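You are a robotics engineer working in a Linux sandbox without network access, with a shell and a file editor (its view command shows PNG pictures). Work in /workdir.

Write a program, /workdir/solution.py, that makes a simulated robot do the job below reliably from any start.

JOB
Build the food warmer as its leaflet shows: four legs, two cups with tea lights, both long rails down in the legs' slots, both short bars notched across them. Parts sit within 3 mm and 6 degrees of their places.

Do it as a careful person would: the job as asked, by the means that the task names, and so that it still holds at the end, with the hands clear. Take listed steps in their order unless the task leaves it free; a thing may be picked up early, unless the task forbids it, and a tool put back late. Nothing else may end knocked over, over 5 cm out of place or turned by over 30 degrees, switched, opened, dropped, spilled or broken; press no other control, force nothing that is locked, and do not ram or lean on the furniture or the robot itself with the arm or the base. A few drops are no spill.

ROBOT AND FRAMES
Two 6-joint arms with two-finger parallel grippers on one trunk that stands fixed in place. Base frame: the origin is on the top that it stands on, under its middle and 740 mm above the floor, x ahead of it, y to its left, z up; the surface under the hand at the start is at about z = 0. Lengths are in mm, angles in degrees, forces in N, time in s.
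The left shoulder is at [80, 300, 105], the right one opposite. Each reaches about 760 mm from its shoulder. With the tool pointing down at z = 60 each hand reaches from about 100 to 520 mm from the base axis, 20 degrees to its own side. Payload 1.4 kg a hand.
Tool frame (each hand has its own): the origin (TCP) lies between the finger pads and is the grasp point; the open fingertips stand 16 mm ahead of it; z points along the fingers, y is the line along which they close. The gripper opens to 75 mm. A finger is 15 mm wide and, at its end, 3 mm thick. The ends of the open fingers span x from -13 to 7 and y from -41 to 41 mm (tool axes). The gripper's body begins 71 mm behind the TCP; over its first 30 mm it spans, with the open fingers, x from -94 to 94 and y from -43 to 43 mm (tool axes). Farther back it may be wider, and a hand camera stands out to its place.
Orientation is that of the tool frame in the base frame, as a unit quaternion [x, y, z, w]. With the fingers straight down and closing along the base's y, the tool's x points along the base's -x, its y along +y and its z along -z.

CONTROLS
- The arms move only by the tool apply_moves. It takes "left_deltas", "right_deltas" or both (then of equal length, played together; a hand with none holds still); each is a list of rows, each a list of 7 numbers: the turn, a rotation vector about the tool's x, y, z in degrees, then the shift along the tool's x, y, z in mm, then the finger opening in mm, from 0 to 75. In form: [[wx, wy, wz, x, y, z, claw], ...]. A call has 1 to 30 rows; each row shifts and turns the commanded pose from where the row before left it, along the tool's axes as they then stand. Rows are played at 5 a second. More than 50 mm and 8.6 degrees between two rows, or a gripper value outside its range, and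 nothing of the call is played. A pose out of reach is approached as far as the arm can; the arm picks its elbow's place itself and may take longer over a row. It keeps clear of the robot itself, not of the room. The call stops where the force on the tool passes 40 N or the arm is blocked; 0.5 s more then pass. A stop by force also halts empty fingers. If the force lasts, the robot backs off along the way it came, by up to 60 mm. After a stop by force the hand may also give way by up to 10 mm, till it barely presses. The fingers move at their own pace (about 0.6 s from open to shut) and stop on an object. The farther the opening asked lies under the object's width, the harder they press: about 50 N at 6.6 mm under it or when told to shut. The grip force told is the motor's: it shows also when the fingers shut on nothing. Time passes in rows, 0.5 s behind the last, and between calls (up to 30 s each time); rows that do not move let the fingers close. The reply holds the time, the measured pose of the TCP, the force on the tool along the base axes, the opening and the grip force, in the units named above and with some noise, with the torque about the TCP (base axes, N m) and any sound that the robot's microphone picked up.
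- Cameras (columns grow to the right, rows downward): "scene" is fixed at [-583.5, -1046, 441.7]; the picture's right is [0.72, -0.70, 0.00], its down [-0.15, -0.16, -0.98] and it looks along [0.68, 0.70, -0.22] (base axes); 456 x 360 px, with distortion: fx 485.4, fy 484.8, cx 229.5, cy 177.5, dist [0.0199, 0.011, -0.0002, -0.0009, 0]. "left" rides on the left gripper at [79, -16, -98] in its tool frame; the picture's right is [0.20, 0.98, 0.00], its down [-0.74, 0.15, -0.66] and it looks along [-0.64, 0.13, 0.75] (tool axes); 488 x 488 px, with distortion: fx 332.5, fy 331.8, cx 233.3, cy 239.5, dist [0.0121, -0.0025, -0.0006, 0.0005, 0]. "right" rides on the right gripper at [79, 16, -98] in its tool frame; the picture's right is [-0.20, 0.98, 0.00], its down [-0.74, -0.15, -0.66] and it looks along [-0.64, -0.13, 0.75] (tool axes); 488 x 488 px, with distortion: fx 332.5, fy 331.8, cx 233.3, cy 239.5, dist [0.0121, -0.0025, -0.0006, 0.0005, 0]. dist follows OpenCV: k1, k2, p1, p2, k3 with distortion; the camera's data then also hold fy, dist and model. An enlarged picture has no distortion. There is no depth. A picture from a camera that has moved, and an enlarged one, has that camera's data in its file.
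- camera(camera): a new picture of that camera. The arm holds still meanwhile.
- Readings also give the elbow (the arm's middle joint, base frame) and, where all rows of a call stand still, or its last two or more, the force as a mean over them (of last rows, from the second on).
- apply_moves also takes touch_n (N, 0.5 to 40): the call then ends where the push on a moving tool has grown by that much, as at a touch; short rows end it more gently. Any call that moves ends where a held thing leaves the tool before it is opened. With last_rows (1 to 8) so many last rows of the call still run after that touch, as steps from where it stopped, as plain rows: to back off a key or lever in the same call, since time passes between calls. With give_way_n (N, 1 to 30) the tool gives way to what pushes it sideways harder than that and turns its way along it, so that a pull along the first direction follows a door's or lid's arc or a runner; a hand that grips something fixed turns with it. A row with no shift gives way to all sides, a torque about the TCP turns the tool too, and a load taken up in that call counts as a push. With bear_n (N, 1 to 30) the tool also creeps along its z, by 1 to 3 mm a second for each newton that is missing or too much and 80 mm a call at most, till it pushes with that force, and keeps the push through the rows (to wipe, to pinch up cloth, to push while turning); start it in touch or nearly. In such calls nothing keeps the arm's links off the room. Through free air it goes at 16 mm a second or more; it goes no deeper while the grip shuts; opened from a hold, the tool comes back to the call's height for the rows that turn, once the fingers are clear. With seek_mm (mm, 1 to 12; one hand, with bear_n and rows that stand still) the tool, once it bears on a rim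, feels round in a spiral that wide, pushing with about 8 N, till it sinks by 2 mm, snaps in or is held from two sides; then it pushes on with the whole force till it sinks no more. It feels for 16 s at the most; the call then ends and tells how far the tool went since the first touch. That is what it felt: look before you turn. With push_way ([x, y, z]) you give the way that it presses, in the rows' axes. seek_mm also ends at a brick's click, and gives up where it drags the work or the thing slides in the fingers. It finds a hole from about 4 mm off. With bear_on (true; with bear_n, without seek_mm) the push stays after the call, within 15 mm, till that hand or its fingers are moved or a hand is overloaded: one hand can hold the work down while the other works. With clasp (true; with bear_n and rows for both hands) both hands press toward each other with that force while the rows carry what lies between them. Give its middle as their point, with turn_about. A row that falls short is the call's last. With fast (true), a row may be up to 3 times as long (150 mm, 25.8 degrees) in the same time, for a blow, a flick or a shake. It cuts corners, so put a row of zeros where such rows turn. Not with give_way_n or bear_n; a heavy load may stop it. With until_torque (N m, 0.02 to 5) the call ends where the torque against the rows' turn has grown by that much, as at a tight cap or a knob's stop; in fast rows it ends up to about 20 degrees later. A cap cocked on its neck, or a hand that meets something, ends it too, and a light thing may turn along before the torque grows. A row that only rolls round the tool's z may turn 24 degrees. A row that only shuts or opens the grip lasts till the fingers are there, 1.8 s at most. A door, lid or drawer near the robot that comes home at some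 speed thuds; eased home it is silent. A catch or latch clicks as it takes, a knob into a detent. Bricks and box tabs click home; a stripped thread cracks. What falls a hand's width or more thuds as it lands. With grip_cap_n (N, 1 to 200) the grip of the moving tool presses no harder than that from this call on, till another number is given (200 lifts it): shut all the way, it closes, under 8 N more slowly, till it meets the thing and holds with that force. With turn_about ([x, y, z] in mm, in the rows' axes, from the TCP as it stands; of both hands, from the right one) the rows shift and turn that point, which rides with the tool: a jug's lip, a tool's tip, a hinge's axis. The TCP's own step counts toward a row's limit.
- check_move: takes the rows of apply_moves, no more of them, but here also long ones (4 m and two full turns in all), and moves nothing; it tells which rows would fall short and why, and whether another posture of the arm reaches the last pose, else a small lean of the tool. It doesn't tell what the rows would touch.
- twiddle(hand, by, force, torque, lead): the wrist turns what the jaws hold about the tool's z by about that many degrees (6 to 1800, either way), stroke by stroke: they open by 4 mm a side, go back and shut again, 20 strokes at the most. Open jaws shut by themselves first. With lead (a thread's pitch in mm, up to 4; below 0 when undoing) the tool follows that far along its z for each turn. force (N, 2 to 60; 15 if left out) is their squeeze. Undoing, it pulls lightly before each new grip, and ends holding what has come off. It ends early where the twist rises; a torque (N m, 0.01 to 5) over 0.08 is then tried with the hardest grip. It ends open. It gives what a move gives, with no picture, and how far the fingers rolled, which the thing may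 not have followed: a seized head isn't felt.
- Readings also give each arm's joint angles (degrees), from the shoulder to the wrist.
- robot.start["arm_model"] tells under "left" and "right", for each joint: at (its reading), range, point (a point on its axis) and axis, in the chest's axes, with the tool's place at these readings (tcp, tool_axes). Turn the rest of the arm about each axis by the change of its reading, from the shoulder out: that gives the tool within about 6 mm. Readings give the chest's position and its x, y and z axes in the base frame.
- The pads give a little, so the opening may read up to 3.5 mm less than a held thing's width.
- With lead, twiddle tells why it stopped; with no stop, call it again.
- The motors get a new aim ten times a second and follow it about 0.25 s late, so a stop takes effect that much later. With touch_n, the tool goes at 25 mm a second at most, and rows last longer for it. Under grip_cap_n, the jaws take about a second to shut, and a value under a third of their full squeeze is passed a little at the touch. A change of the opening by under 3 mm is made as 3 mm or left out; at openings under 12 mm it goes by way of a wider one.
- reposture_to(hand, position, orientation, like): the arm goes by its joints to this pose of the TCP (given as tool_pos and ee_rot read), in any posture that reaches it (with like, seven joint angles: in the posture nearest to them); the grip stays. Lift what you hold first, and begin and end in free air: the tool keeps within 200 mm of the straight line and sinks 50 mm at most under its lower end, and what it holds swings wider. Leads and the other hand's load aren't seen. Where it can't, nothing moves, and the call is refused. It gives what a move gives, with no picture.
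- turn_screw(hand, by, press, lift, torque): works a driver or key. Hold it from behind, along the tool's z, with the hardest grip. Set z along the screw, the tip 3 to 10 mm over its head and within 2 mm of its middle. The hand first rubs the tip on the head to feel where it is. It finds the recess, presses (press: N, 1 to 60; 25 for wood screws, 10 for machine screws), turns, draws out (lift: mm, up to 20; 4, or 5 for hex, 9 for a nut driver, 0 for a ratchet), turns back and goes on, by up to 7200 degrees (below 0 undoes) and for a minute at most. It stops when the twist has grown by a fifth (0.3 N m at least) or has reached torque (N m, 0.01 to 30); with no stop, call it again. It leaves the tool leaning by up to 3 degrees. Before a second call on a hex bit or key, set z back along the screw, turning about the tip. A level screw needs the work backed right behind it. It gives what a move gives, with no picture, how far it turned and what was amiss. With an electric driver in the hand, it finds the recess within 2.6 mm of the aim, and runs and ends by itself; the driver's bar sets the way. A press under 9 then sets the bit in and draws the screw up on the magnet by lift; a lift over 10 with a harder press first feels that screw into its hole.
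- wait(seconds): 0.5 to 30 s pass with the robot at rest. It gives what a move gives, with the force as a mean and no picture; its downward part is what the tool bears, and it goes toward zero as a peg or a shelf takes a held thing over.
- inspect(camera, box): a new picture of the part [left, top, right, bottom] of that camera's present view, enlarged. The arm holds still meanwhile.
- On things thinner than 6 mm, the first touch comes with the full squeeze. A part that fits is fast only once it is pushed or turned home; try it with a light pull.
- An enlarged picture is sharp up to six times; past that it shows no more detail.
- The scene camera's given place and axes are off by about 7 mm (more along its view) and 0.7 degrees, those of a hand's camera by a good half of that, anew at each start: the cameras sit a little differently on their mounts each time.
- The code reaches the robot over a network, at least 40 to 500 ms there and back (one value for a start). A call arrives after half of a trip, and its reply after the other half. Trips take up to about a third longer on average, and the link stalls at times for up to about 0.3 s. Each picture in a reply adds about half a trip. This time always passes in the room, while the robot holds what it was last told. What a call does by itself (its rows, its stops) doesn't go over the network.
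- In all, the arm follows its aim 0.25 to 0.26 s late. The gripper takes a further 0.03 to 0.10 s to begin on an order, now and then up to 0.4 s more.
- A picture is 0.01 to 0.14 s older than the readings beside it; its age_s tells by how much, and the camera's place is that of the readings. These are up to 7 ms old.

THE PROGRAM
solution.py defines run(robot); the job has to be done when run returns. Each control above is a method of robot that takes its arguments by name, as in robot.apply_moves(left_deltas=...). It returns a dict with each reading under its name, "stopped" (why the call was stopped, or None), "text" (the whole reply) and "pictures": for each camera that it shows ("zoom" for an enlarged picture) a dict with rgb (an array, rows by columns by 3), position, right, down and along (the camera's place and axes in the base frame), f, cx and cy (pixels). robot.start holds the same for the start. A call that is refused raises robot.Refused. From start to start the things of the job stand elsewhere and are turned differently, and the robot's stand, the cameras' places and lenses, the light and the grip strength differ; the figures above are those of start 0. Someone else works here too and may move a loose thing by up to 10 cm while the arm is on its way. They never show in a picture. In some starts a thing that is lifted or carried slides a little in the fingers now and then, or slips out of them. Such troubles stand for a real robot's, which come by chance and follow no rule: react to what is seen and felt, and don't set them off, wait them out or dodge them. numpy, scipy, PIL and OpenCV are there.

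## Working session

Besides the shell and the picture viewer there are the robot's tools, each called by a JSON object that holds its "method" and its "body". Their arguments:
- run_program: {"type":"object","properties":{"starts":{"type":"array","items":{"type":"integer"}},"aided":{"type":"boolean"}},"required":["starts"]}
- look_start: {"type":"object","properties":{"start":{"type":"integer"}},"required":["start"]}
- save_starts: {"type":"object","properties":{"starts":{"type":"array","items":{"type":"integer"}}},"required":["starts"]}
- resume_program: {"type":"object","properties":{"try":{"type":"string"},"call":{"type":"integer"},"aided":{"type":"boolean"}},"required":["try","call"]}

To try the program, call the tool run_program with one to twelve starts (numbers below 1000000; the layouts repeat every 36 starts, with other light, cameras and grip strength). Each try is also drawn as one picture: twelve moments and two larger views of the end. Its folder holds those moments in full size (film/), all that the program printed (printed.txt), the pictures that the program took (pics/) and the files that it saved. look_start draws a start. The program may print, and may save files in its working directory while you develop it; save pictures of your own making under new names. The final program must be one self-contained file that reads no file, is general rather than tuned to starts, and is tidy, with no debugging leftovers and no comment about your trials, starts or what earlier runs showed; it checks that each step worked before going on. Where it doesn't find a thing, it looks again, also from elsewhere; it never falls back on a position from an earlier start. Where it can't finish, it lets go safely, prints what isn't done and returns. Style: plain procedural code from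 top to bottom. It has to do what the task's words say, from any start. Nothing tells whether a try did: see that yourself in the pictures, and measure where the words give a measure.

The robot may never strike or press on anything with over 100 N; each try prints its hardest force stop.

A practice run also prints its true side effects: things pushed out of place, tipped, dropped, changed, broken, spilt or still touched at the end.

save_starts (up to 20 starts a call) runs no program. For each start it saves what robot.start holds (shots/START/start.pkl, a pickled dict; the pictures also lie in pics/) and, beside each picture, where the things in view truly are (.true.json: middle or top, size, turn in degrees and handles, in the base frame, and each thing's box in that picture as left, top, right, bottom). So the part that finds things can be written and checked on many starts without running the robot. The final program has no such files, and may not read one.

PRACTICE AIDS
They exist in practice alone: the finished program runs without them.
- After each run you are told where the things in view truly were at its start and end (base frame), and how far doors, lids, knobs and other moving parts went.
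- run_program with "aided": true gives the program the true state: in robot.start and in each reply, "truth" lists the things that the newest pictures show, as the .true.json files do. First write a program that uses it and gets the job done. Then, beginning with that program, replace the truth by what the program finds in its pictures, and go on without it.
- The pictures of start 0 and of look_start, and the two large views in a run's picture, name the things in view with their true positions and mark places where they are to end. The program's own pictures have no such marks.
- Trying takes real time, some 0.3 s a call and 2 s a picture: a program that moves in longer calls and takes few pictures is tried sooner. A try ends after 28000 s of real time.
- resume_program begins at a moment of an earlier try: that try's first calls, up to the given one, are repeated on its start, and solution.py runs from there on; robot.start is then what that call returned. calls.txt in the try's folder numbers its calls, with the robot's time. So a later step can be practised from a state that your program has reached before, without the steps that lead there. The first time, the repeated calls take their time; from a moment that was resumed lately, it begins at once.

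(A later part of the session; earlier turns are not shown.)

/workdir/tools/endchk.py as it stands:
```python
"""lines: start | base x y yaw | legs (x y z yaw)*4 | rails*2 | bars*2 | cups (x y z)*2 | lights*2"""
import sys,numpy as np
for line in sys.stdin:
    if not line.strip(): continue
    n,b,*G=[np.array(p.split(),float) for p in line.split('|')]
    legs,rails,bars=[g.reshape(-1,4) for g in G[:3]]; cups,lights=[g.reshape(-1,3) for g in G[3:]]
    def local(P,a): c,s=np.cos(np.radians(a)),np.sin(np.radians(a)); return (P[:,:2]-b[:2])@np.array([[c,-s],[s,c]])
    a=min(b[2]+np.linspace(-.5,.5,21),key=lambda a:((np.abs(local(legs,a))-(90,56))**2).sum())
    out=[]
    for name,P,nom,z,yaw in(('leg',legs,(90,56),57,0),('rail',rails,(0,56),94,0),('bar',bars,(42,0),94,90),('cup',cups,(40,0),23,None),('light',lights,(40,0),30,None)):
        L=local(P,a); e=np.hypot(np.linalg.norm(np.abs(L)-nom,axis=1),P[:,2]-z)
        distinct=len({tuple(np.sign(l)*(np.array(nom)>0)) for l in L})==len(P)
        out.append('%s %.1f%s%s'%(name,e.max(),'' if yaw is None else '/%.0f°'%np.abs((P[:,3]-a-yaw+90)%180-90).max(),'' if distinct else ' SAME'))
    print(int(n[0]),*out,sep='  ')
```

{"method": "run_program", "body": {"starts": [252,253,254,255,256,257,258,259,260,261,262,263]}}

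```text
start 252: the program ran to its end; ended at 1335 s after 585 calls; force stops 0; side effects: none; picture: runs/052_start252/film.png
truly, at the start (base frame, mm): cast iron warmer base middle [347.0, 20.0, 18.0], turned -80.0 degrees; slotted brass leg middle [424.0, 292.0, 52.0], turned -104.0 degrees; slotted brass leg middle [486.0, 277.0, 52.0], turned -14.0 degrees; slotted brass leg middle [409.0, 230.0, 52.0], turned -14.0 degrees; slotted brass leg middle [471.0, 215.0, 52.0], turned -104.0 degrees; long steel rail middle [233.0, -299.0, 12.0], turned -96.0 degrees; short copper bar middle [139.0, -109.0, 12.0], turned -102.0 degrees; red candle cup middle [305.0, 284.0, 10.0], turned 53.0 degrees; tea light middle [156.0, 156.0, 12.0], turned 61.0 degrees; long steel rail middle [520.0, 27.0, 12.0], turned -79.0 degrees; short copper bar middle [350.0, -273.0, 20.0], turned -91.0 degrees; red candle cup middle [207.0, -82.0, 10.0], turned 89.0 degrees; tea light middle [317.0, 365.0, 12.0], turned 96.0 degrees; bar rack middle [370.0, -273.0, 9.0], turned -91.0 degrees; leg rack middle [447.0, 254.0, 14.0], turned -104.0 degrees; warmer leaflet middle [583.0, -315.0, 133.0], turned -90.0 degrees
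truly, at the end (base frame, mm): cast iron warmer base middle [347.0, 20.0, 18.0], turned -80.0 degrees; slotted brass leg middle [276.0, 98.0, 57.0], turned -80.0 degrees; slotted brass leg middle [418.0, -59.0, 57.0], turned -80.0 degrees; slotted brass leg middle [386.0, 118.0, 57.0], turned -80.0 degrees; slotted brass leg middle [307.0, -79.0, 57.0], turned -79.0 degrees; long steel rail middle [292.0, 9.0, 94.0], turned -80.0 degrees; short copper bar middle [354.0, -23.0, 94.0], turned 10.0 degrees; red candle cup middle [339.0, 60.0, 23.0], turned 4.0 degrees; tea light middle [339.0, 60.0, 30.0], turned 28.0 degrees; long steel rail middle [402.0, 29.0, 94.0], turned -80.0 degrees; short copper bar middle [340.0, 60.0, 94.0], turned -170.0 degrees; red candle cup middle [354.0, -19.0, 23.0], turned 114.0 degrees; tea light middle [354.0, -18.0, 30.0], turned 31.0 degrees; square post middle [435.0, -545.0, 104.0], turned -90.0 degrees; square post middle [435.0, -645.0, 104.0], turned -90.0 degrees; round plunger rod middle [435.0, -595.0, 72.0], turned -90.0 degrees
truly, parts that move: third window handle turns from 0 (shut) to 90 (open) degrees: 0 at the start, 0 to 0 on the way, 0 at the end; brown pizza box lid flap turns from 90 (shut) to 0 (open) degrees: 0 at the start, 0 to 0 on the way, 0 at the end
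The food warmer is built.

start 253: the program ran to its end; ended at 1042 s after 550 calls; force stops 0; side effects: none; picture: runs/052_start253/film.png
truly, at the start (base frame, mm): cast iron warmer base middle [420.0, 4.0, 18.0], turned 178.0 degrees; slotted brass leg middle [489.0, 219.0, 52.0], turned -104.0 degrees; slotted brass leg middle [551.0, 203.0, 52.0], turned -14.0 degrees; slotted brass leg middle [474.0, 157.0, 52.0], turned -14.0 degrees; slotted brass leg middle [536.0, 141.0, 52.0], turned -104.0 degrees; long steel rail middle [175.0, -209.0, 12.0], turned 89.0 degrees; short copper bar middle [328.0, -196.0, 20.0], turned -89.0 degrees; red candle cup middle [350.0, 148.0, 10.0], turned 147.0 degrees; tea light middle [411.0, 343.0, 12.0], turned -10.0 degrees; long steel rail middle [377.0, -286.0, 17.0], turned -96.0 degrees; short copper bar middle [229.0, -60.0, 12.0], turned 103.0 degrees; red candle cup middle [150.0, -49.0, 10.0], turned -70.0 degrees; tea light middle [310.0, 270.0, 12.0], turned 6.0 degrees; bar rack middle [388.0, -195.0, 9.0], turned -89.0 degrees; warmer leaflet middle [583.0, -315.0, 133.0], turned -90.0 degrees; leg rack middle [513.0, 180.0, 14.0], turned -104.0 degrees
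truly, at the end (base frame, mm): cast iron warmer base middle [420.0, 4.0, 18.0], turned 178.0 degrees; slotted brass leg middle [329.0, -49.0, 57.0], turned 179.0 degrees; slotted brass leg middle [512.0, 58.0, 57.0], turned -1.0 degrees; slotted brass leg middle [509.0, -55.0, 57.0], turned -2.0 degrees; slotted brass leg middle [332.0, 63.0, 57.0], turned 178.0 degrees; long steel rail middle [418.0, -52.0, 94.0], turned 178.0 degrees; short copper bar middle [378.0, 5.0, 94.0], turned -92.0 degrees; red candle cup middle [461.0, 3.0, 23.0], turned 145.0 degrees; tea light middle [462.0, 2.0, 30.0], turned -57.0 degrees; long steel rail middle [422.0, 60.0, 94.0], turned 178.0 degrees; short copper bar middle [463.0, 3.0, 94.0], turned 88.0 degrees; red candle cup middle [381.0, 5.0, 23.0], turned -72.0 degrees; tea light middle [382.0, 5.0, 30.0], turned -37.0 degrees; square post middle [435.0, -545.0, 104.0], turned -90.0 degrees; square post middle [435.0, -645.0, 104.0], turned -90.0 degrees; round plunger rod middle [435.0, -595.0, 72.0], turned -90.0 degrees
truly, parts that move: brown pizza box lid flap turns from 90 (shut) to 0 (open) degrees: 0 at the start, 0 to 0 on the way, 0 at the end
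The food warmer is built.

start 254: the program ran to its end; ended at 1334 s after 556 calls; force stops 0; side effects: none; picture: runs/052_start254/film.png
truly, at the start (base frame, mm): cast iron warmer base middle [226.0, 141.0, 18.0], turned 5.0 degrees; slotted brass leg middle [366.0, 347.0, 52.0], turned -77.0 degrees; slotted brass leg middle [428.0, 361.0, 52.0], turned 13.0 degrees; slotted brass leg middle [380.0, 285.0, 52.0], turned 13.0 degrees; slotted brass leg middle [442.0, 299.0, 52.0], turned -77.0 degrees; long steel rail middle [193.0, 8.0, 12.0], turned -7.0 degrees; short copper bar middle [200.0, -153.0, 20.0], turned -101.0 degrees; red candle cup middle [218.0, 365.0, 10.0], turned 154.0 degrees; tea light middle [147.0, 415.0, 12.0], turned -94.0 degrees; long steel rail middle [451.0, 129.0, 12.0], turned 132.0 degrees; short copper bar middle [394.0, -54.0, 12.0], turned 81.0 degrees; red candle cup middle [508.0, 441.0, 10.0], turned 57.0 degrees; tea light middle [309.0, 463.0, 12.0], turned -82.0 degrees; leg rack middle [404.0, 323.0, 14.0], turned -77.0 degrees; white nozzle middle [311.0, -386.0, 28.0], turned -90.0 degrees; square post middle [435.0, -445.0, 104.0], turned -90.0 degrees
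truly, at the end (base frame, mm): cast iron warmer base middle [226.0, 141.0, 18.0], turned 5.0 degrees; slotted brass leg middle [132.0, 189.0, 57.0], turned -175.0 degrees; slotted brass leg middle [142.0, 77.0, 57.0], turned 5.0 degrees; slotted brass leg middle [321.0, 92.0, 57.0], turned 5.0 degrees; slotted brass leg middle [311.0, 204.0, 57.0], turned -175.0 degrees; long steel rail middle [222.0, 196.0, 94.0], turned 5.0 degrees; short copper bar middle [184.0, 136.0, 94.0], turned -85.0 degrees; red candle cup middle [266.0, 145.0, 23.0], turned 38.0 degrees; tea light middle [186.0, 139.0, 30.0], turned 151.0 degrees; long steel rail middle [231.0, 84.0, 94.0], turned -175.0 degrees; short copper bar middle [268.0, 143.0, 94.0], turned 95.0 degrees; red candle cup middle [186.0, 138.0, 23.0], turned 12.0 degrees; tea light middle [266.0, 145.0, 30.0], turned -153.0 degrees; square post middle [435.0, -445.0, 104.0], turned -90.0 degrees; square post middle [435.0, -545.0, 104.0], turned -90.0 degrees; round plunger rod middle [435.0, -495.0, 72.0], turned -90.0 degrees
a cup is no longer where it was
The food warmer is built.

start 255: the program ran to its end; ended at 1300 s after 666 calls; force stops 0; side effects: none; picture: runs/052_start255/film.png
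truly, at the start (base frame, mm): cast iron warmer base middle [316.0, 23.0, 18.0], turned -89.0 degrees; slotted brass leg middle [423.0, 266.0, 52.0], turned -107.0 degrees; slotted brass leg middle [484.0, 247.0, 52.0], turned -17.0 degrees; slotted brass leg middle [404.0, 205.0, 52.0], turned -17.0 degrees; slotted brass leg middle [466.0, 186.0, 52.0], turned -107.0 degrees; long steel rail middle [373.0, -227.0, 20.0], turned -110.0 degrees; short copper bar middle [113.0, -136.0, 12.0], turned -90.0 degrees; red candle cup middle [308.0, 222.0, 10.0], turned -44.0 degrees; tea light middle [331.0, 312.0, 12.0], turned -158.0 degrees; long steel rail middle [410.0, -240.0, 20.0], turned -110.0 degrees; short copper bar middle [242.0, -353.0, 12.0], turned 30.0 degrees; red candle cup middle [475.0, 2.0, 10.0], turned 111.0 degrees; tea light middle [115.0, 31.0, 12.0], turned -59.0 degrees; leg rack middle [444.0, 226.0, 14.0], turned -107.0 degrees; bar rack middle [354.0, -220.0, 9.0], turned -110.0 degrees; warmer leaflet middle [583.0, -315.0, 133.0], turned -90.0 degrees
truly, at the end (base frame, mm): cast iron warmer base middle [316.0, 23.0, 18.0], turned -89.0 degrees; slotted brass leg middle [259.0, 111.0, 57.0], turned -89.0 degrees; slotted brass leg middle [371.0, 113.0, 57.0], turned -89.0 degrees; slotted brass leg middle [374.0, -67.0, 57.0], turned -89.0 degrees; slotted brass leg middle [261.0, -69.0, 57.0], turned -89.0 degrees; long steel rail middle [372.0, 23.0, 94.0], turned -89.0 degrees; short copper bar middle [316.0, -20.0, 94.0], turned 1.0 degrees; red candle cup middle [317.0, -17.0, 23.0], turned -73.0 degrees; tea light middle [317.0, -17.0, 30.0], turned 159.0 degrees; long steel rail middle [260.0, 21.0, 94.0], turned -90.0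 degrees; short copper bar middle [315.0, 64.0, 94.0], turned 1.0 degrees; red candle cup middle [316.0, 62.0, 23.0], turned 97.0 degrees; tea light middle [317.0, 62.0, 30.0], turned -122.0 degrees; square post middle [435.0, -545.0, 104.0], turned -90.0 degrees; square post middle [435.0, -645.0, 104.0], turned -90.0 degrees; round plunger rod middle [435.0, -595.0, 72.0], turned -90.0 degrees
truly, parts that move: third window handle turns from 0 (shut) to 90 (open) degrees: 0 at the start, 0 to 0 on the way, 0 at the end; brown pizza box lid flap turns from 90 (shut) to 0 (open) degrees: 0 at the start, 0 to 0 on the way, 0 at the end
a light is no longer where it was
the right arm did not get through: stopped in row 1 (right hand): the held thing left the tool; the commanded pose is now the measured one
The food warmer is built.

start 256: the program ran to its end; ended at 1106 s after 549 calls; force stops 0; side effects: none; picture: runs/052_start256/film.png
truly, at the start (base frame, mm): cast iron warmer base middle [250.0, 327.0, 18.0], turned -85.0 degrees; slotted brass leg middle [320.0, 608.0, 52.0], turned -89.0 degrees; slotted brass leg middle [384.0, 609.0, 52.0], turned 1.0 degrees; slotted brass leg middle [321.0, 544.0, 52.0], turned 1.0 degrees; slotted brass leg middle [385.0, 545.0, 52.0], turned -89.0 degrees; long steel rail middle [169.0, 9.0, 12.0], turned -130.0 degrees; short copper bar middle [228.0, 159.0, 12.0], turned 0.0 degrees; red candle cup middle [461.0, 492.0, 10.0], turned -175.0 degrees; tea light middle [29.0, 497.0, 12.0], turned 132.0 degrees; long steel rail middle [407.0, 73.0, 20.0], turned -89.0 degrees; short copper bar middle [527.0, 291.0, 12.0], turned 143.0 degrees; red candle cup middle [540.0, 562.0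, 10.0], turned -34.0 degrees; tea light middle [216.0, 528.0, 12.0], turned -47.0 degrees; plunger handle middle [342.0, -305.0, 16.0], turned -90.0 degrees; nozzle clip middle [237.0, -320.0, 14.0], turned -90.0 degrees; square post middle [434.0, -245.0, 104.0], turned -90.0 degrees
truly, at the end (base frame, mm): cast iron warmer base middle [250.0, 327.0, 18.0], turned -85.0 degrees; slotted brass leg middle [298.0, 422.0, 57.0], turned -85.0 degrees; slotted brass leg middle [314.0, 243.0, 57.0], turned -84.0 degrees; slotted brass leg middle [186.0, 412.0, 57.0], turned 95.0 degrees; slotted brass leg middle [203.0, 232.0, 57.0], turned -85.0 degrees; long steel rail middle [194.0, 321.0, 94.0], turned 95.0 degrees; short copper bar middle [255.0, 285.0, 94.0], turned 5.0 degrees; red candle cup middle [246.0, 367.0, 23.0], turned -169.0 degrees; tea light middle [252.0, 286.0, 30.0], turned 17.0 degrees; long steel rail middle [306.0, 332.0, 94.0], turned 95.0 degrees; short copper bar middle [247.0, 369.0, 94.0], turned -175.0 degrees; red candle cup middle [253.0, 287.0, 23.0], turned -45.0 degrees; tea light middle [245.0, 367.0, 30.0], turned -131.0 degrees; square post middle [434.0, -345.0, 104.0], turned -90.0 degrees; stuffer base middle [362.0, -520.0, 37.0], turned -90.0 degrees; round plunger rod middle [435.0, -295.0, 72.0], turned -90.0 degrees
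The food warmer is built.

start 257: the program ran to its end; ended at 1311 s after 590 calls; force stops 0; side effects: none; picture: runs/052_start257/film.png
truly, at the start (base frame, mm): cast iron warmer base middle [333.0, 137.0, 18.0], turned -89.0 degrees; slotted brass leg middle [394.0, 363.0, 52.0], turned -77.0 degrees; slotted brass leg middle [456.0, 377.0, 52.0], turned 13.0 degrees; slotted brass leg middle [408.0, 300.0, 52.0], turned 13.0 degrees; slotted brass leg middle [470.0, 315.0, 52.0], turned -77.0 degrees; long steel rail middle [358.0, -160.0, 19.0], turned -58.0 degrees; short copper bar middle [542.0, 159.0, 12.0], turned 148.0 degrees; red candle cup middle [201.0, 84.0, 10.0], turned 68.0 degrees; tea light middle [243.0, 325.0, 12.0], turned 162.0 degrees; long steel rail middle [449.0, -113.0, 20.0], turned -93.0 degrees; short copper bar middle [158.0, -121.0, 12.0], turned -104.0 degrees; red candle cup middle [551.0, 389.0, 10.0], turned 16.0 degrees; tea light middle [202.0, 391.0, 12.0], turned 106.0 degrees; leg rack middle [432.0, 339.0, 14.0], turned -77.0 degrees; white nozzle middle [311.0, -386.0, 28.0], turned -90.0 degrees; square post middle [435.0, -445.0, 104.0], turned -90.0 degrees
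truly, at the end (base frame, mm): cast iron warmer base middle [333.0, 137.0, 18.0], turned -89.0 degrees; slotted brass leg middle [278.0, 46.0, 57.0], turned -90.0 degrees; slotted brass leg middle [388.0, 228.0, 57.0], turned -89.0 degrees; slotted brass leg middle [276.0, 226.0, 57.0], turned -89.0 degrees; slotted brass leg middle [390.0, 48.0, 57.0], turned -89.0 degrees; long steel rail middle [390.0, 138.0, 94.0], turned -89.0 degrees; short copper bar middle [333.0, 180.0, 94.0], turned -179.0 degrees; red candle cup middle [332.0, 96.0, 23.0], turned 23.0 degrees; tea light middle [332.0, 96.0, 30.0], turned 85.0 degrees; long steel rail middle [277.0, 137.0, 94.0], turned -89.0 degrees; short copper bar middle [334.0, 95.0, 94.0], turned 0.0 degrees; red candle cup middle [332.0, 177.0, 23.0], turned 33.0 degrees; tea light middle [333.0, 178.0, 30.0], turned 16.0 degrees; square post middle [435.0, -445.0, 104.0], turned -90.0 degrees; square post middle [435.0, -545.0, 104.0], turned -90.0 degrees; round plunger rod middle [435.0, -495.0, 72.0], turned -90.0 degrees
a rail does not sit in its place
The food warmer is built.

start 258: the program ran to its end; ended at 1195 s after 595 calls; force stops 0; side effects: none; picture: runs/052_start258/film.png
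truly, at the start (base frame, mm): cast iron warmer base middle [334.0, 37.0, 18.0], turned -89.0 degrees; slotted brass leg middle [355.0, 289.0, 52.0], turned -62.0 degrees; slotted brass leg middle [412.0, 319.0, 52.0], turned 28.0 degrees; slotted brass leg middle [386.0, 232.0, 52.0], turned 28.0 degrees; slotted brass leg middle [442.0, 263.0, 52.0], turned -62.0 degrees; long steel rail middle [382.0, -205.0, 20.0], turned -103.0 degrees; short copper bar middle [304.0, -187.0, 20.0], turned -103.0 degrees; red candle cup middle [193.0, 316.0, 10.0], turned -114.0 degrees; tea light middle [200.0, -12.0, 12.0], turned 153.0 degrees; long steel rail middle [452.0, -230.0, 3.0], turned 79.0 degrees; short copper bar middle [185.0, -161.0, 12.0], turned 96.0 degrees; tea light middle [524.0, 92.0, 12.0], turned -172.0 degrees; leg rack middle [399.0, 276.0, 14.0], turned -62.0 degrees; bar rack middle [362.0, -200.0, 9.0], turned -103.0 degrees; warmer leaflet middle [584.0, -315.0, 133.0], turned -90.0 degrees; white nozzle middle [311.0, -486.0, 28.0], turned -90.0 degrees
truly, at the end (base frame, mm): cast iron warmer base middle [334.0, 37.0, 18.0], turned -89.0 degrees; slotted brass leg middle [279.0, -54.0, 57.0], turned -89.0 degrees; slotted brass leg middle [392.0, -53.0, 57.0], turned -89.0 degrees; slotted brass leg middle [389.0, 128.0, 57.0], turned -89.0 degrees; slotted brass leg middle [277.0, 126.0, 57.0], turned -89.0 degrees; long steel rail middle [391.0, 38.0, 94.0], turned -89.0 degrees; short copper bar middle [334.0, 79.0, 94.0], turned -179.0 degrees; red candle cup middle [333.0, 78.0, 23.0], turned 142.0 degrees; tea light middle [334.0, 77.0, 30.0], turned -132.0 degrees; long steel rail middle [278.0, 36.0, 94.0], turned 91.0 degrees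; short copper bar middle [335.0, -6.0, 94.0], turned -179.0 degrees; red candle cup middle [335.0, -2.0, 23.0], turned 115.0 degrees; tea light middle [336.0, -1.0, 30.0], turned 174.0 degrees; square post middle [435.0, -545.0, 104.0], turned -90.0 degrees; square post middle [435.0, -645.0, 104.0], turned -90.0 degrees; round plunger rod middle [435.0, -595.0, 72.0], turned -90.0 degrees
The food warmer is built.

start 259: the program ran to its end; ended at 1229 s after 642 calls; force stops 0; side effects: none; picture: runs/052_start259/film.png
truly, at the start (base frame, mm): cast iron warmer base middle [342.0, 30.0, 18.0], turned -90.0 degrees; slotted brass leg middle [385.0, 272.0, 52.0], turned -67.0 degrees; slotted brass leg middle [444.0, 298.0, 52.0], turned 23.0 degrees; slotted brass leg middle [410.0, 214.0, 52.0], turned 23.0 degrees; slotted brass leg middle [469.0, 239.0, 52.0], turned -67.0 degrees; long steel rail middle [337.0, -244.0, 20.0], turned -70.0 degrees; short copper bar middle [262.0, -271.0, 20.0], turned -70.0 degrees; red candle cup middle [279.0, 222.0, 10.0], turned -139.0 degrees; tea light middle [303.0, 296.0, 12.0], turned 97.0 degrees; long steel rail middle [436.0, -254.0, 12.0], turned -92.0 degrees; short copper bar middle [211.0, 31.0, 12.0], turned -71.0 degrees; red candle cup middle [493.0, -36.0, 10.0], turned 154.0 degrees; tea light middle [134.0, -66.0, 12.0], turned 157.0 degrees; leg rack middle [427.0, 256.0, 14.0], turned -67.0 degrees; bar rack middle [318.0, -250.0, 9.0], turned -70.0 degrees; warmer leaflet middle [583.0, -315.0, 133.0], turned -90.0 degrees
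truly, at the end (base frame, mm): cast iron warmer base middle [342.0, 30.0, 18.0], turned -90.0 degrees; slotted brass leg middle [286.0, 120.0, 57.0], turned -90.0 degrees; slotted brass leg middle [398.0, 120.0, 57.0], turned -89.0 degrees; slotted brass leg middle [286.0, -60.0, 57.0], turned 90.0 degrees; slotted brass leg middle [398.0, -60.0, 57.0], turned -90.0 degrees; long steel rail middle [286.0, 29.0, 94.0], turned -90.0 degrees; short copper bar middle [342.0, 72.0, 94.0], turned 0.0 degrees; red candle cup middle [342.0, -10.0, 23.0], turned -169.0 degrees; tea light middle [343.0, -10.0, 30.0], turned 67.0 degrees; long steel rail middle [398.0, 30.0, 94.0], turned 90.0 degrees; short copper bar middle [342.0, -13.0, 94.0], turned 1.0 degrees; red candle cup middle [341.0, 70.0, 23.0], turned -146.0 degrees; tea light middle [342.0, 71.0, 30.0], turned 123.0 degrees; square post middle [435.0, -545.0, 104.0], turned -90.0 degrees; square post middle [435.0, -645.0, 104.0], turned -90.0 degrees; round plunger rod middle [435.0, -595.0, 72.0], turned -90.0 degrees
the left arm did not get through: stopped in row 9 (left hand): the held thing left the tool; the commanded pose is now the measured one
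a light does not sit in its place
the fingers missed a light
a rail does not sit in its place
The food warmer is built.

start 260: the program ran to its end; ended at 1097 s after 580 calls; force stops 0; side effects: none; picture: runs/052_start260/film.png
truly, at the start (base frame, mm): cast iron warmer base middle [355.0, 7.0, 18.0], turned -91.0 degrees; slotted brass leg middle [309.0, 269.0, 52.0], turned -93.0 degrees; slotted brass leg middle [373.0, 266.0, 52.0], turned -3.0 degrees; slotted brass leg middle [305.0, 205.0, 52.0], turned -3.0 degrees; slotted brass leg middle [369.0, 202.0, 52.0], turned -93.0 degrees; long steel rail middle [235.0, -206.0, 12.0], turned -91.0 degrees; short copper bar middle [209.0, 81.0, 12.0], turned 77.0 degrees; red candle cup middle [477.0, 298.0, 10.0], turned -22.0 degrees; tea light middle [178.0, 336.0, 12.0], turned -88.0 degrees; long steel rail middle [420.0, -242.0, 20.0], turned -86.0 degrees; short copper bar middle [127.0, -74.0, 12.0], turned 75.0 degrees; red candle cup middle [370.0, 396.0, 10.0], turned -32.0 degrees; tea light middle [190.0, -75.0, 12.0], turned -3.0 degrees; bar rack middle [360.0, -246.0, 9.0], turned -86.0 degrees; leg rack middle [339.0, 236.0, 14.0], turned -93.0 degrees; warmer leaflet middle [583.0, -315.0, 133.0], turned -90.0 degrees
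truly, at the end (base frame, mm): cast iron warmer base middle [355.0, 7.0, 18.0], turned -91.0 degrees; slotted brass leg middle [299.0, -82.0, 57.0], turned -90.0 degrees; slotted brass leg middle [412.0, 97.0, 57.0], turned -90.0 degrees; slotted brass leg middle [300.0, 98.0, 57.0], turned -90.0 degrees; slotted brass leg middle [411.0, -83.0, 57.0], turned -90.0 degrees; long steel rail middle [411.0, 8.0, 94.0], turned -90.0 degrees; short copper bar middle [355.0, -33.0, 94.0], turned 0.0 degrees; red candle cup middle [354.0, 48.0, 23.0], turned -20.0 degrees; tea light middle [355.0, -32.0, 30.0], turned -88.0 degrees; long steel rail middle [299.0, 8.0, 94.0], turned -91.0 degrees; short copper bar middle [355.0, 50.0, 94.0], turned 179.0 degrees; red candle cup middle [354.0, -32.0, 23.0], turned -92.0 degrees; tea light middle [354.0, 48.0, 30.0], turned -63.0 degrees; square post middle [435.0, -545.0, 104.0], turned -90.0 degrees; square post middle [435.0, -645.0, 104.0], turned -90.0 degrees; round plunger rod middle [435.0, -595.0, 72.0], turned -90.0 degrees
truly, parts that move: brown pizza box lid flap turns from 90 (shut) to 0 (open) degrees: 0 at the start, 0 to 0 on the way, 0 at the end
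the left arm did not get through: stopped in row 4 (left hand): the held thing left the tool; the commanded pose is now the measured one
The food warmer is built.

start 261: the program ran to its end; ended at 1396 s after 658 calls; force stops 0; side effects: none; picture: runs/052_start261/film.png
truly, at the start (base frame, mm): cast iron warmer base middle [226.0, 129.0, 18.0], turned -114.0 degrees; slotted brass leg middle [286.0, 413.0, 52.0], turned -80.0 degrees; slotted brass leg middle [350.0, 424.0, 52.0], turned 10.0 degrees; slotted brass leg middle [297.0, 350.0, 52.0], turned 10.0 degrees; slotted brass leg middle [360.0, 361.0, 52.0], turned -80.0 degrees; long steel rail middle [493.0, 56.0, 12.0], turned 172.0 degrees; short copper bar middle [235.0, -57.0, 12.0], turned -163.0 degrees; red candle cup middle [520.0, 234.0, 10.0], turned -30.0 degrees; tea light middle [426.0, 263.0, 12.0], turned 85.0 degrees; long steel rail middle [161.0, -119.0, 12.0], turned -2.0 degrees; short copper bar middle [355.0, -159.0, 20.0], turned -101.0 degrees; red candle cup middle [440.0, 144.0, 10.0], turned -157.0 degrees; tea light middle [194.0, 358.0, 12.0], turned -168.0 degrees; white nozzle middle [311.0, -386.0, 28.0], turned -90.0 degrees; square post middle [435.0, -445.0, 104.0], turned -90.0 degrees; leg rack middle [323.0, 387.0, 14.0], turned -80.0 degrees
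truly, at the end (base frame, mm): cast iron warmer base middle [226.0, 129.0, 18.0], turned -114.0 degrees; slotted brass leg middle [212.0, 234.0, 57.0], turned 66.0 degrees; slotted brass leg middle [314.0, 188.0, 57.0], turned 66.0 degrees; slotted brass leg middle [139.0, 70.0, 57.0], turned -114.0 degrees; slotted brass leg middle [241.0, 24.0, 57.0], turned -114.0 degrees; long steel rail middle [176.0, 152.0, 94.0], turned 66.0 degrees; short copper bar middle [210.0, 90.0, 94.0], turned -24.0 degrees; red candle cup middle [243.0, 166.0, 23.0], turned -54.0 degrees; tea light middle [211.0, 92.0, 30.0], turned 60.0 degrees; long steel rail middle [278.0, 106.0, 94.0], turned 66.0 degrees; short copper bar middle [244.0, 168.0, 94.0], turned -25.0 degrees; red candle cup middle [211.0, 93.0, 23.0], turned -165.0 degrees; tea light middle [243.0, 166.0, 30.0], turned 48.0 degrees; square post middle [435.0, -445.0, 104.0], turned -90.0 degrees; square post middle [435.0, -545.0, 104.0], turned -90.0 degrees; round plunger rod middle [435.0, -495.0, 72.0], turned -90.0 degrees
the left arm did not get through: stopped in row 6 (left hand): the held thing left the tool; the commanded pose is now the measured one
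The food warmer is built.

start 262: the program ran to its end; ended at 1295 s after 616 calls; force stops 0; side effects: none; picture: runs/052_start262/film.png
truly, at the start (base frame, mm): cast iron warmer base middle [367.0, 36.0, 18.0], turned 169.0 degrees; slotted brass leg middle [321.0, 249.0, 52.0], turned -85.0 degrees; slotted brass leg middle [385.0, 254.0, 52.0], turned 5.0 degrees; slotted brass leg middle [327.0, 185.0, 52.0], turned 5.0 degrees; slotted brass leg middle [391.0, 191.0, 52.0], turned -85.0 degrees; long steel rail middle [350.0, -216.0, 20.0], turned -66.0 degrees; short copper bar middle [161.0, -81.0, 12.0], turned -74.0 degrees; red candle cup middle [254.0, 238.0, 10.0], turned -174.0 degrees; tea light middle [178.0, 139.0, 12.0], turned -46.0 degrees; long steel rail middle [386.0, -200.0, 20.0], turned -66.0 degrees; short copper bar middle [174.0, -257.0, 12.0], turned -95.0 degrees; red candle cup middle [404.0, 329.0, 10.0], turned 160.0 degrees; tea light middle [265.0, 340.0, 12.0], turned -73.0 degrees; leg rack middle [356.0, 220.0, 14.0], turned -85.0 degrees; bar rack middle [332.0, -225.0, 9.0], turned -66.0 degrees; warmer leaflet middle [579.0, -291.0, 133.0], turned -91.0 degrees
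truly, at the end (base frame, mm): cast iron warmer base middle [367.0, 36.0, 18.0], turned 169.0 degrees; slotted brass leg middle [289.0, 107.0, 57.0], turned 170.0 degrees; slotted brass leg middle [446.0, -35.0, 57.0], turned -10.0 degrees; slotted brass leg middle [466.0, 74.0, 57.0], turned -10.0 degrees; slotted brass leg middle [269.0, -3.0, 57.0], turned -11.0 degrees; long steel rail middle [358.0, -19.0, 94.0], turned -10.0 degrees; short copper bar middle [410.0, 28.0, 94.0], turned -100.0 degrees; red candle cup middle [327.0, 44.0, 23.0], turned -81.0 degrees; tea light middle [328.0, 45.0, 30.0], turned -71.0 degrees; long steel rail middle [378.0, 91.0, 94.0], turned -11.0 degrees; short copper bar middle [327.0, 43.0, 94.0], turned -100.0 degrees; red candle cup middle [407.0, 29.0, 23.0], turned 134.0 degrees; tea light middle [406.0, 30.0, 30.0], turned -144.0 degrees; square post middle [435.0, -545.0, 104.0], turned -90.0 degrees; square post middle [435.0, -645.0, 104.0], turned -90.0 degrees; round plunger rod middle [435.0, -595.0, 72.0], turned -90.0 degrees
the left arm did not get through: stopped in row 7 (left hand): the held thing left the tool; the commanded pose is now the measured one
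The food warmer is built.

start 263: the program ran to its end; ended at 1144 s after 517 calls; force stops 0; side effects: none; picture: runs/052_start263/film.png
truly, at the start (base frame, mm): cast iron warmer base middle [388.0, 237.0, 18.0], turned -3.0 degrees; slotted brass leg middle [319.0, 460.0, 52.0], turned -109.0 degrees; slotted brass leg middle [380.0, 438.0, 52.0], turned -19.0 degrees; slotted brass leg middle [298.0, 399.0, 52.0], turned -19.0 degrees; slotted brass leg middle [358.0, 378.0, 52.0], turned -109.0 degrees; long steel rail middle [287.0, 109.0, 12.0], turned -8.0 degrees; short copper bar middle [93.0, 35.0, 12.0], turned -70.0 degrees; red candle cup middle [168.0, 409.0, 10.0], turned -71.0 degrees; tea light middle [464.0, 491.0, 12.0], turned 151.0 degrees; long steel rail middle [403.0, -58.0, 20.0], turned -94.0 degrees; short copper bar middle [324.0, -52.0, 20.0], turned -94.0 degrees; red candle cup middle [117.0, 524.0, 10.0], turned -163.0 degrees; tea light middle [210.0, 202.0, 12.0], turned 42.0 degrees; white nozzle middle [311.0, -286.0, 28.0], turned -90.0 degrees; square post middle [435.0, -345.0, 104.0], turned -90.0 degrees; nozzle cradle middle [321.0, -285.0, 14.0], turned -90.0 degrees
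truly, at the end (base frame, mm): cast iron warmer base middle [388.0, 237.0, 18.0], turned -3.0 degrees; slotted brass leg middle [481.0, 288.0, 57.0], turned 176.0 degrees; slotted brass leg middle [474.0, 176.0, 57.0], turned -3.0 degrees; slotted brass leg middle [295.0, 187.0, 57.0], turned -3.0 degrees; slotted brass leg middle [301.0, 299.0, 57.0], turned 177.0 degrees; long steel rail middle [391.0, 294.0, 94.0], turned -3.0 degrees; short copper bar middle [346.0, 240.0, 94.0], turned -93.0 degrees; red candle cup middle [347.0, 240.0, 23.0], turned -60.0 degrees; tea light middle [429.0, 235.0, 30.0], turned 57.0 degrees; long steel rail middle [384.0, 182.0, 94.0], turned -3.0 degrees; short copper bar middle [429.0, 235.0, 94.0], turned -94.0 degrees; red candle cup middle [428.0, 235.0, 23.0], turned 118.0 degrees; tea light middle [348.0, 240.0, 30.0], turned 8.0 degrees; square post middle [435.0, -445.0, 104.0], turned -90.0 degrees; square post middle [435.0, -345.0, 104.0], turned -90.0 degrees; round plunger rod middle [435.0, -395.0, 72.0], turned -90.0 degrees
The food warmer is built.
```

```bash
cd /workdir && cmp solution.py /tmp/final_050.py && echo same && cat > /tmp/e052.txt <<'EOF'
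252|347 20 -80|276 98 57 -80 418 -59 57 -80 386 118 57 -80 307 -79 57 -79|292 9 94 -80 402 29 94 -80|354 -23 94 10 340 60 94 -170|339 60 23 354 -19 23|339 60 30 354 -18 30
253|420 4 178|329 -49 57 179 512 58 57 -1 509 -55 57 -2 332 63 57 178|418 -52 94 178 422 60 94 178|378 5 94 -92 463 3 94 88|461 3 23 381 5 23|462 2 30 382 5 30
254|226 141 5|132 189 57 -175 142 77 57 5 321 92 57 5 311 204 57 -175|222 196 94 5 231 84 94 -175|184 136 94 -85 268 143 94 95|266 145 23 186 138 23|186 139 30 266 145 30
255|316 23 -89|259 111 57 -89 371 113 57 -89 374 -67 57 -89 261 -69 57 -89|372 23 94 -89 260 21 94 -90|316 -20 94 1 315 64 94 1|317 -17 23 316 62 23|317 -17 30 317 62 30
256|250 327 -85|298 422 57 -85 314 243 57 -84 186 412 57 95 203 232 57 -85|194 321 94 95 306 332 94 95|255 285 94 5 247 369 94 -175|246 367 23 253 287 23|252 286 30 245 367 30
257|333 137 -89|278 46 57 -90 388 228 57 -89 276 226 57 -89 390 48 57 -89|390 138 94 -89 277 137 94 -89|333 180 94 -179 334 95 94 0|332 96 23 332 177 23|332 96 30 333 178 30
258|334 37 -89|279 -54 57 -89 392 -53 57 -89 389 128 57 -89 277 126 57 -89|391 38 94 -89 278 36 94 91|334 79 94 -179 335 -6 94 -179|333 78 23 335 -2 23|334 77 30 336 -1 30
259|342 30 -90|286 120 57 -90 398 120 57 -89 286 -60 57 90 398 -60 57 -90|286 29 94 -90 398 30 94 90|342 72 94 0 342 -13 94 1|342 -10 23 341 70 23|343 -10 30 342 71 30
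260|355 7 -91|299 -82 57 -90 412 97 57 -90 300 98 57 -90 411 -83 57 -90|411 8 94 -90 299 8 94 -91|355 -33 94 0 355 50 94 179|354 48 23 354 -32 23|355 -32 30 354 48 30
261|226 129 -114|212 234 57 66 314 188 57 66 139 70 57 -114 241 24 57 -114|176 152 94 66 278 106 94 66|210 90 94 -24 244 168 94 -25|243 166 23 211 93 23|211 92 30 243 166 30
262|367 36 169|289 107 57 170 446 -35 57 -10 466 74 57 -10 269 -3 57 -11|358 -19 94 -10 378 91 94 -11|410 28 94 -100 327 43 94 -100|327 44 23 407 29 23|328 45 30 406 30 30
263|388 237 -3|481 288 57 176 474 176 57 -3 295 187 57 -3 301 299 57 177|391 294 94 -3 384 182 94 -3|346 240 94 -93 429 235 94 -94|347 240 23 428 235 23|429 235 30 348 240 30
EOF
python tools/endchk.py < /tmp/e052.txt; ls -d runs/052_*; ls runs/052_start259; for d in runs/052_start*; do echo "== $d"; cat $d/printed.txt; done
```

```text
same
252  leg 0.9/1°  rail 1.1/0°  bar 1.7/0°  cup 1.1  light 1.4
253  leg 0.8/1°  rail 0.3/0°  bar 1.0/0°  cup 1.0  light 2.2
254  leg 1.0/0°  rail 1.2/0°  bar 1.6/0°  cup 0.6  light 1.4
255  leg 1.2/0°  rail 1.2/1°  bar 1.2/0°  cup 1.2  light 1.9
256  leg 0.6/1°  rail 0.9/0°  bar 1.1/0°  cup 0.7  light 2.1
257  leg 0.3/1°  rail 1.0/0°  bar 1.1/1°  cup 1.8  light 1.8
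258  leg 1.1/0°  rail 1.0/0°  bar 1.1/0°  cup 1.1  light 2.5
259  leg 0.0/1°  rail 1.0/0°  bar 1.0/1°  cup 1.0  light 1.0
260  leg 0.9/0°  rail 1.5/0°  bar 2.0/0°  cup 1.7  light 1.7
261  leg 0.9/0°  rail 1.2/0°  bar 1.3/1°  cup 1.4  light 1.4
262  leg 0.8/0°  rail 1.2/0°  bar 1.7/0°  cup 1.0  light 1.7
263  leg 0.9/1°  rail 1.2/0°  bar 1.1/1°  cup 1.2  light 1.1
runs/052_start252
runs/052_start253
runs/052_start254
runs/052_start255
runs/052_start256
runs/052_start257
runs/052_start258
runs/052_start259
runs/052_start260
runs/052_start261
runs/052_start262
runs/052_start263
calls.txt
film
film.png
pics
printed.txt
solution.py
== runs/052_start252
The food warmer is built.
== runs/052_start253
The food warmer is built.
== runs/052_start254
a cup is no longer where it was
The food warmer is built.
== runs/052_start255
a light is no longer where it was
the right arm did not get through: stopped in row 1 (right hand): the held thing left the tool; the commanded pose is now the measured one
The food warmer is built.
== runs/052_start256
The food warmer is built.
== runs/052_start257
a rail does not sit in its place
The food warmer is built.
== runs/052_start258
The food warmer is built.
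== runs/052_start259
the left arm did not get through: stopped in row 9 (left hand): the held thing left the tool; the commanded pose is now the measured one
a light does not sit in its place
the fingers missed a light
a rail does not sit in its place
The food warmer is built.
== runs/052_start260
the left arm did not get through: stopped in row 4 (left hand): the held thing left the tool; the commanded pose is now the measured one
The food warmer is built.
== runs/052_start261
the left arm did not get through: stopped in row 6 (left hand): the held thing left the tool; the commanded pose is now the measured one
The food warmer is built.
== runs/052_start262
the left arm did not get through: stopped in row 7 (left hand): the held thing left the tool; the commanded pose is now the measured one
The food warmer is built.
== runs/052_start263
The food warmer is built.
```

View /workdir/runs/052_start259/film.png

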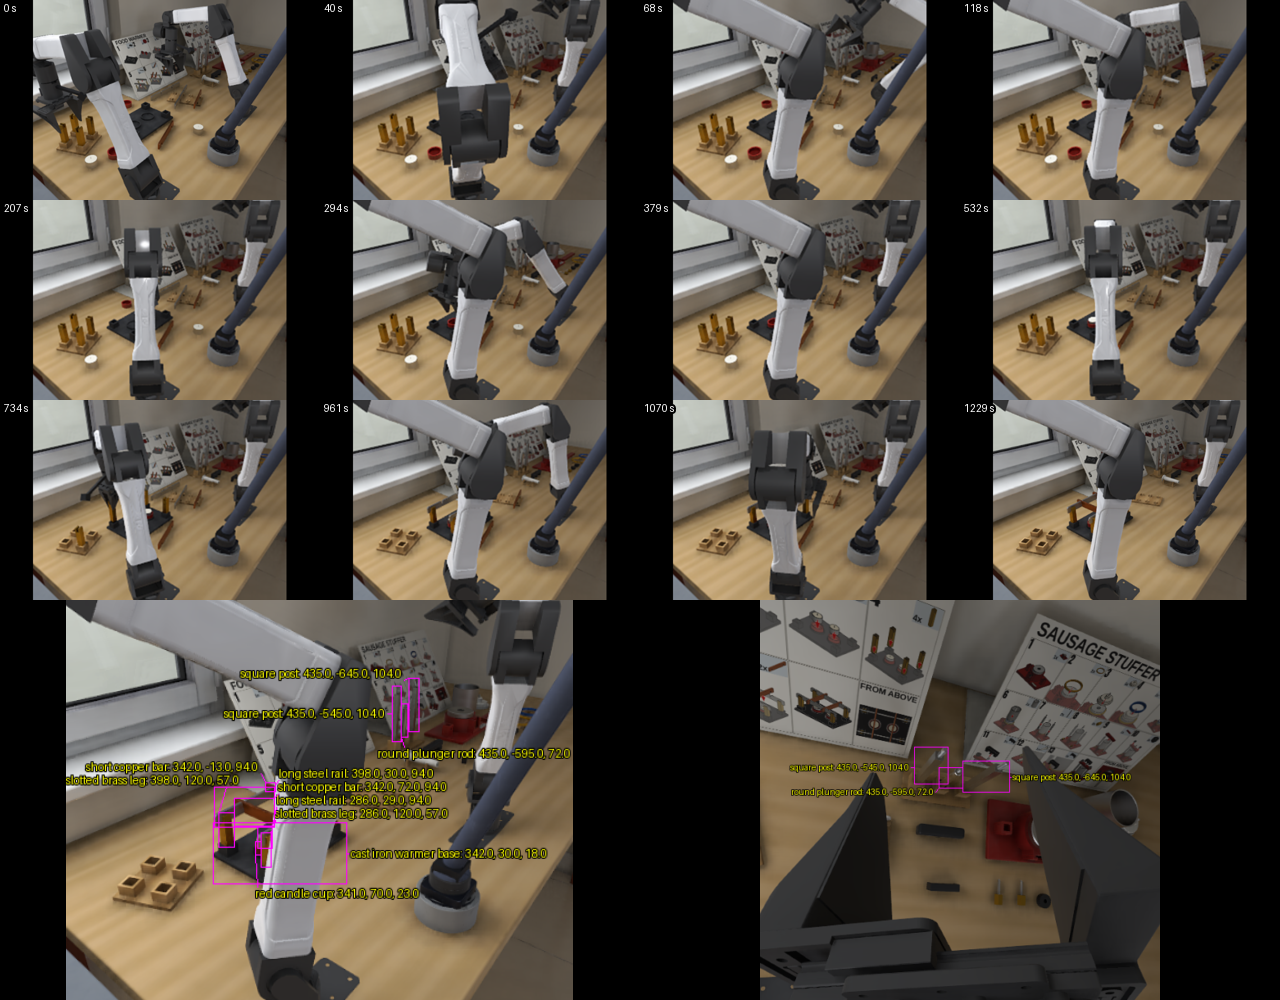

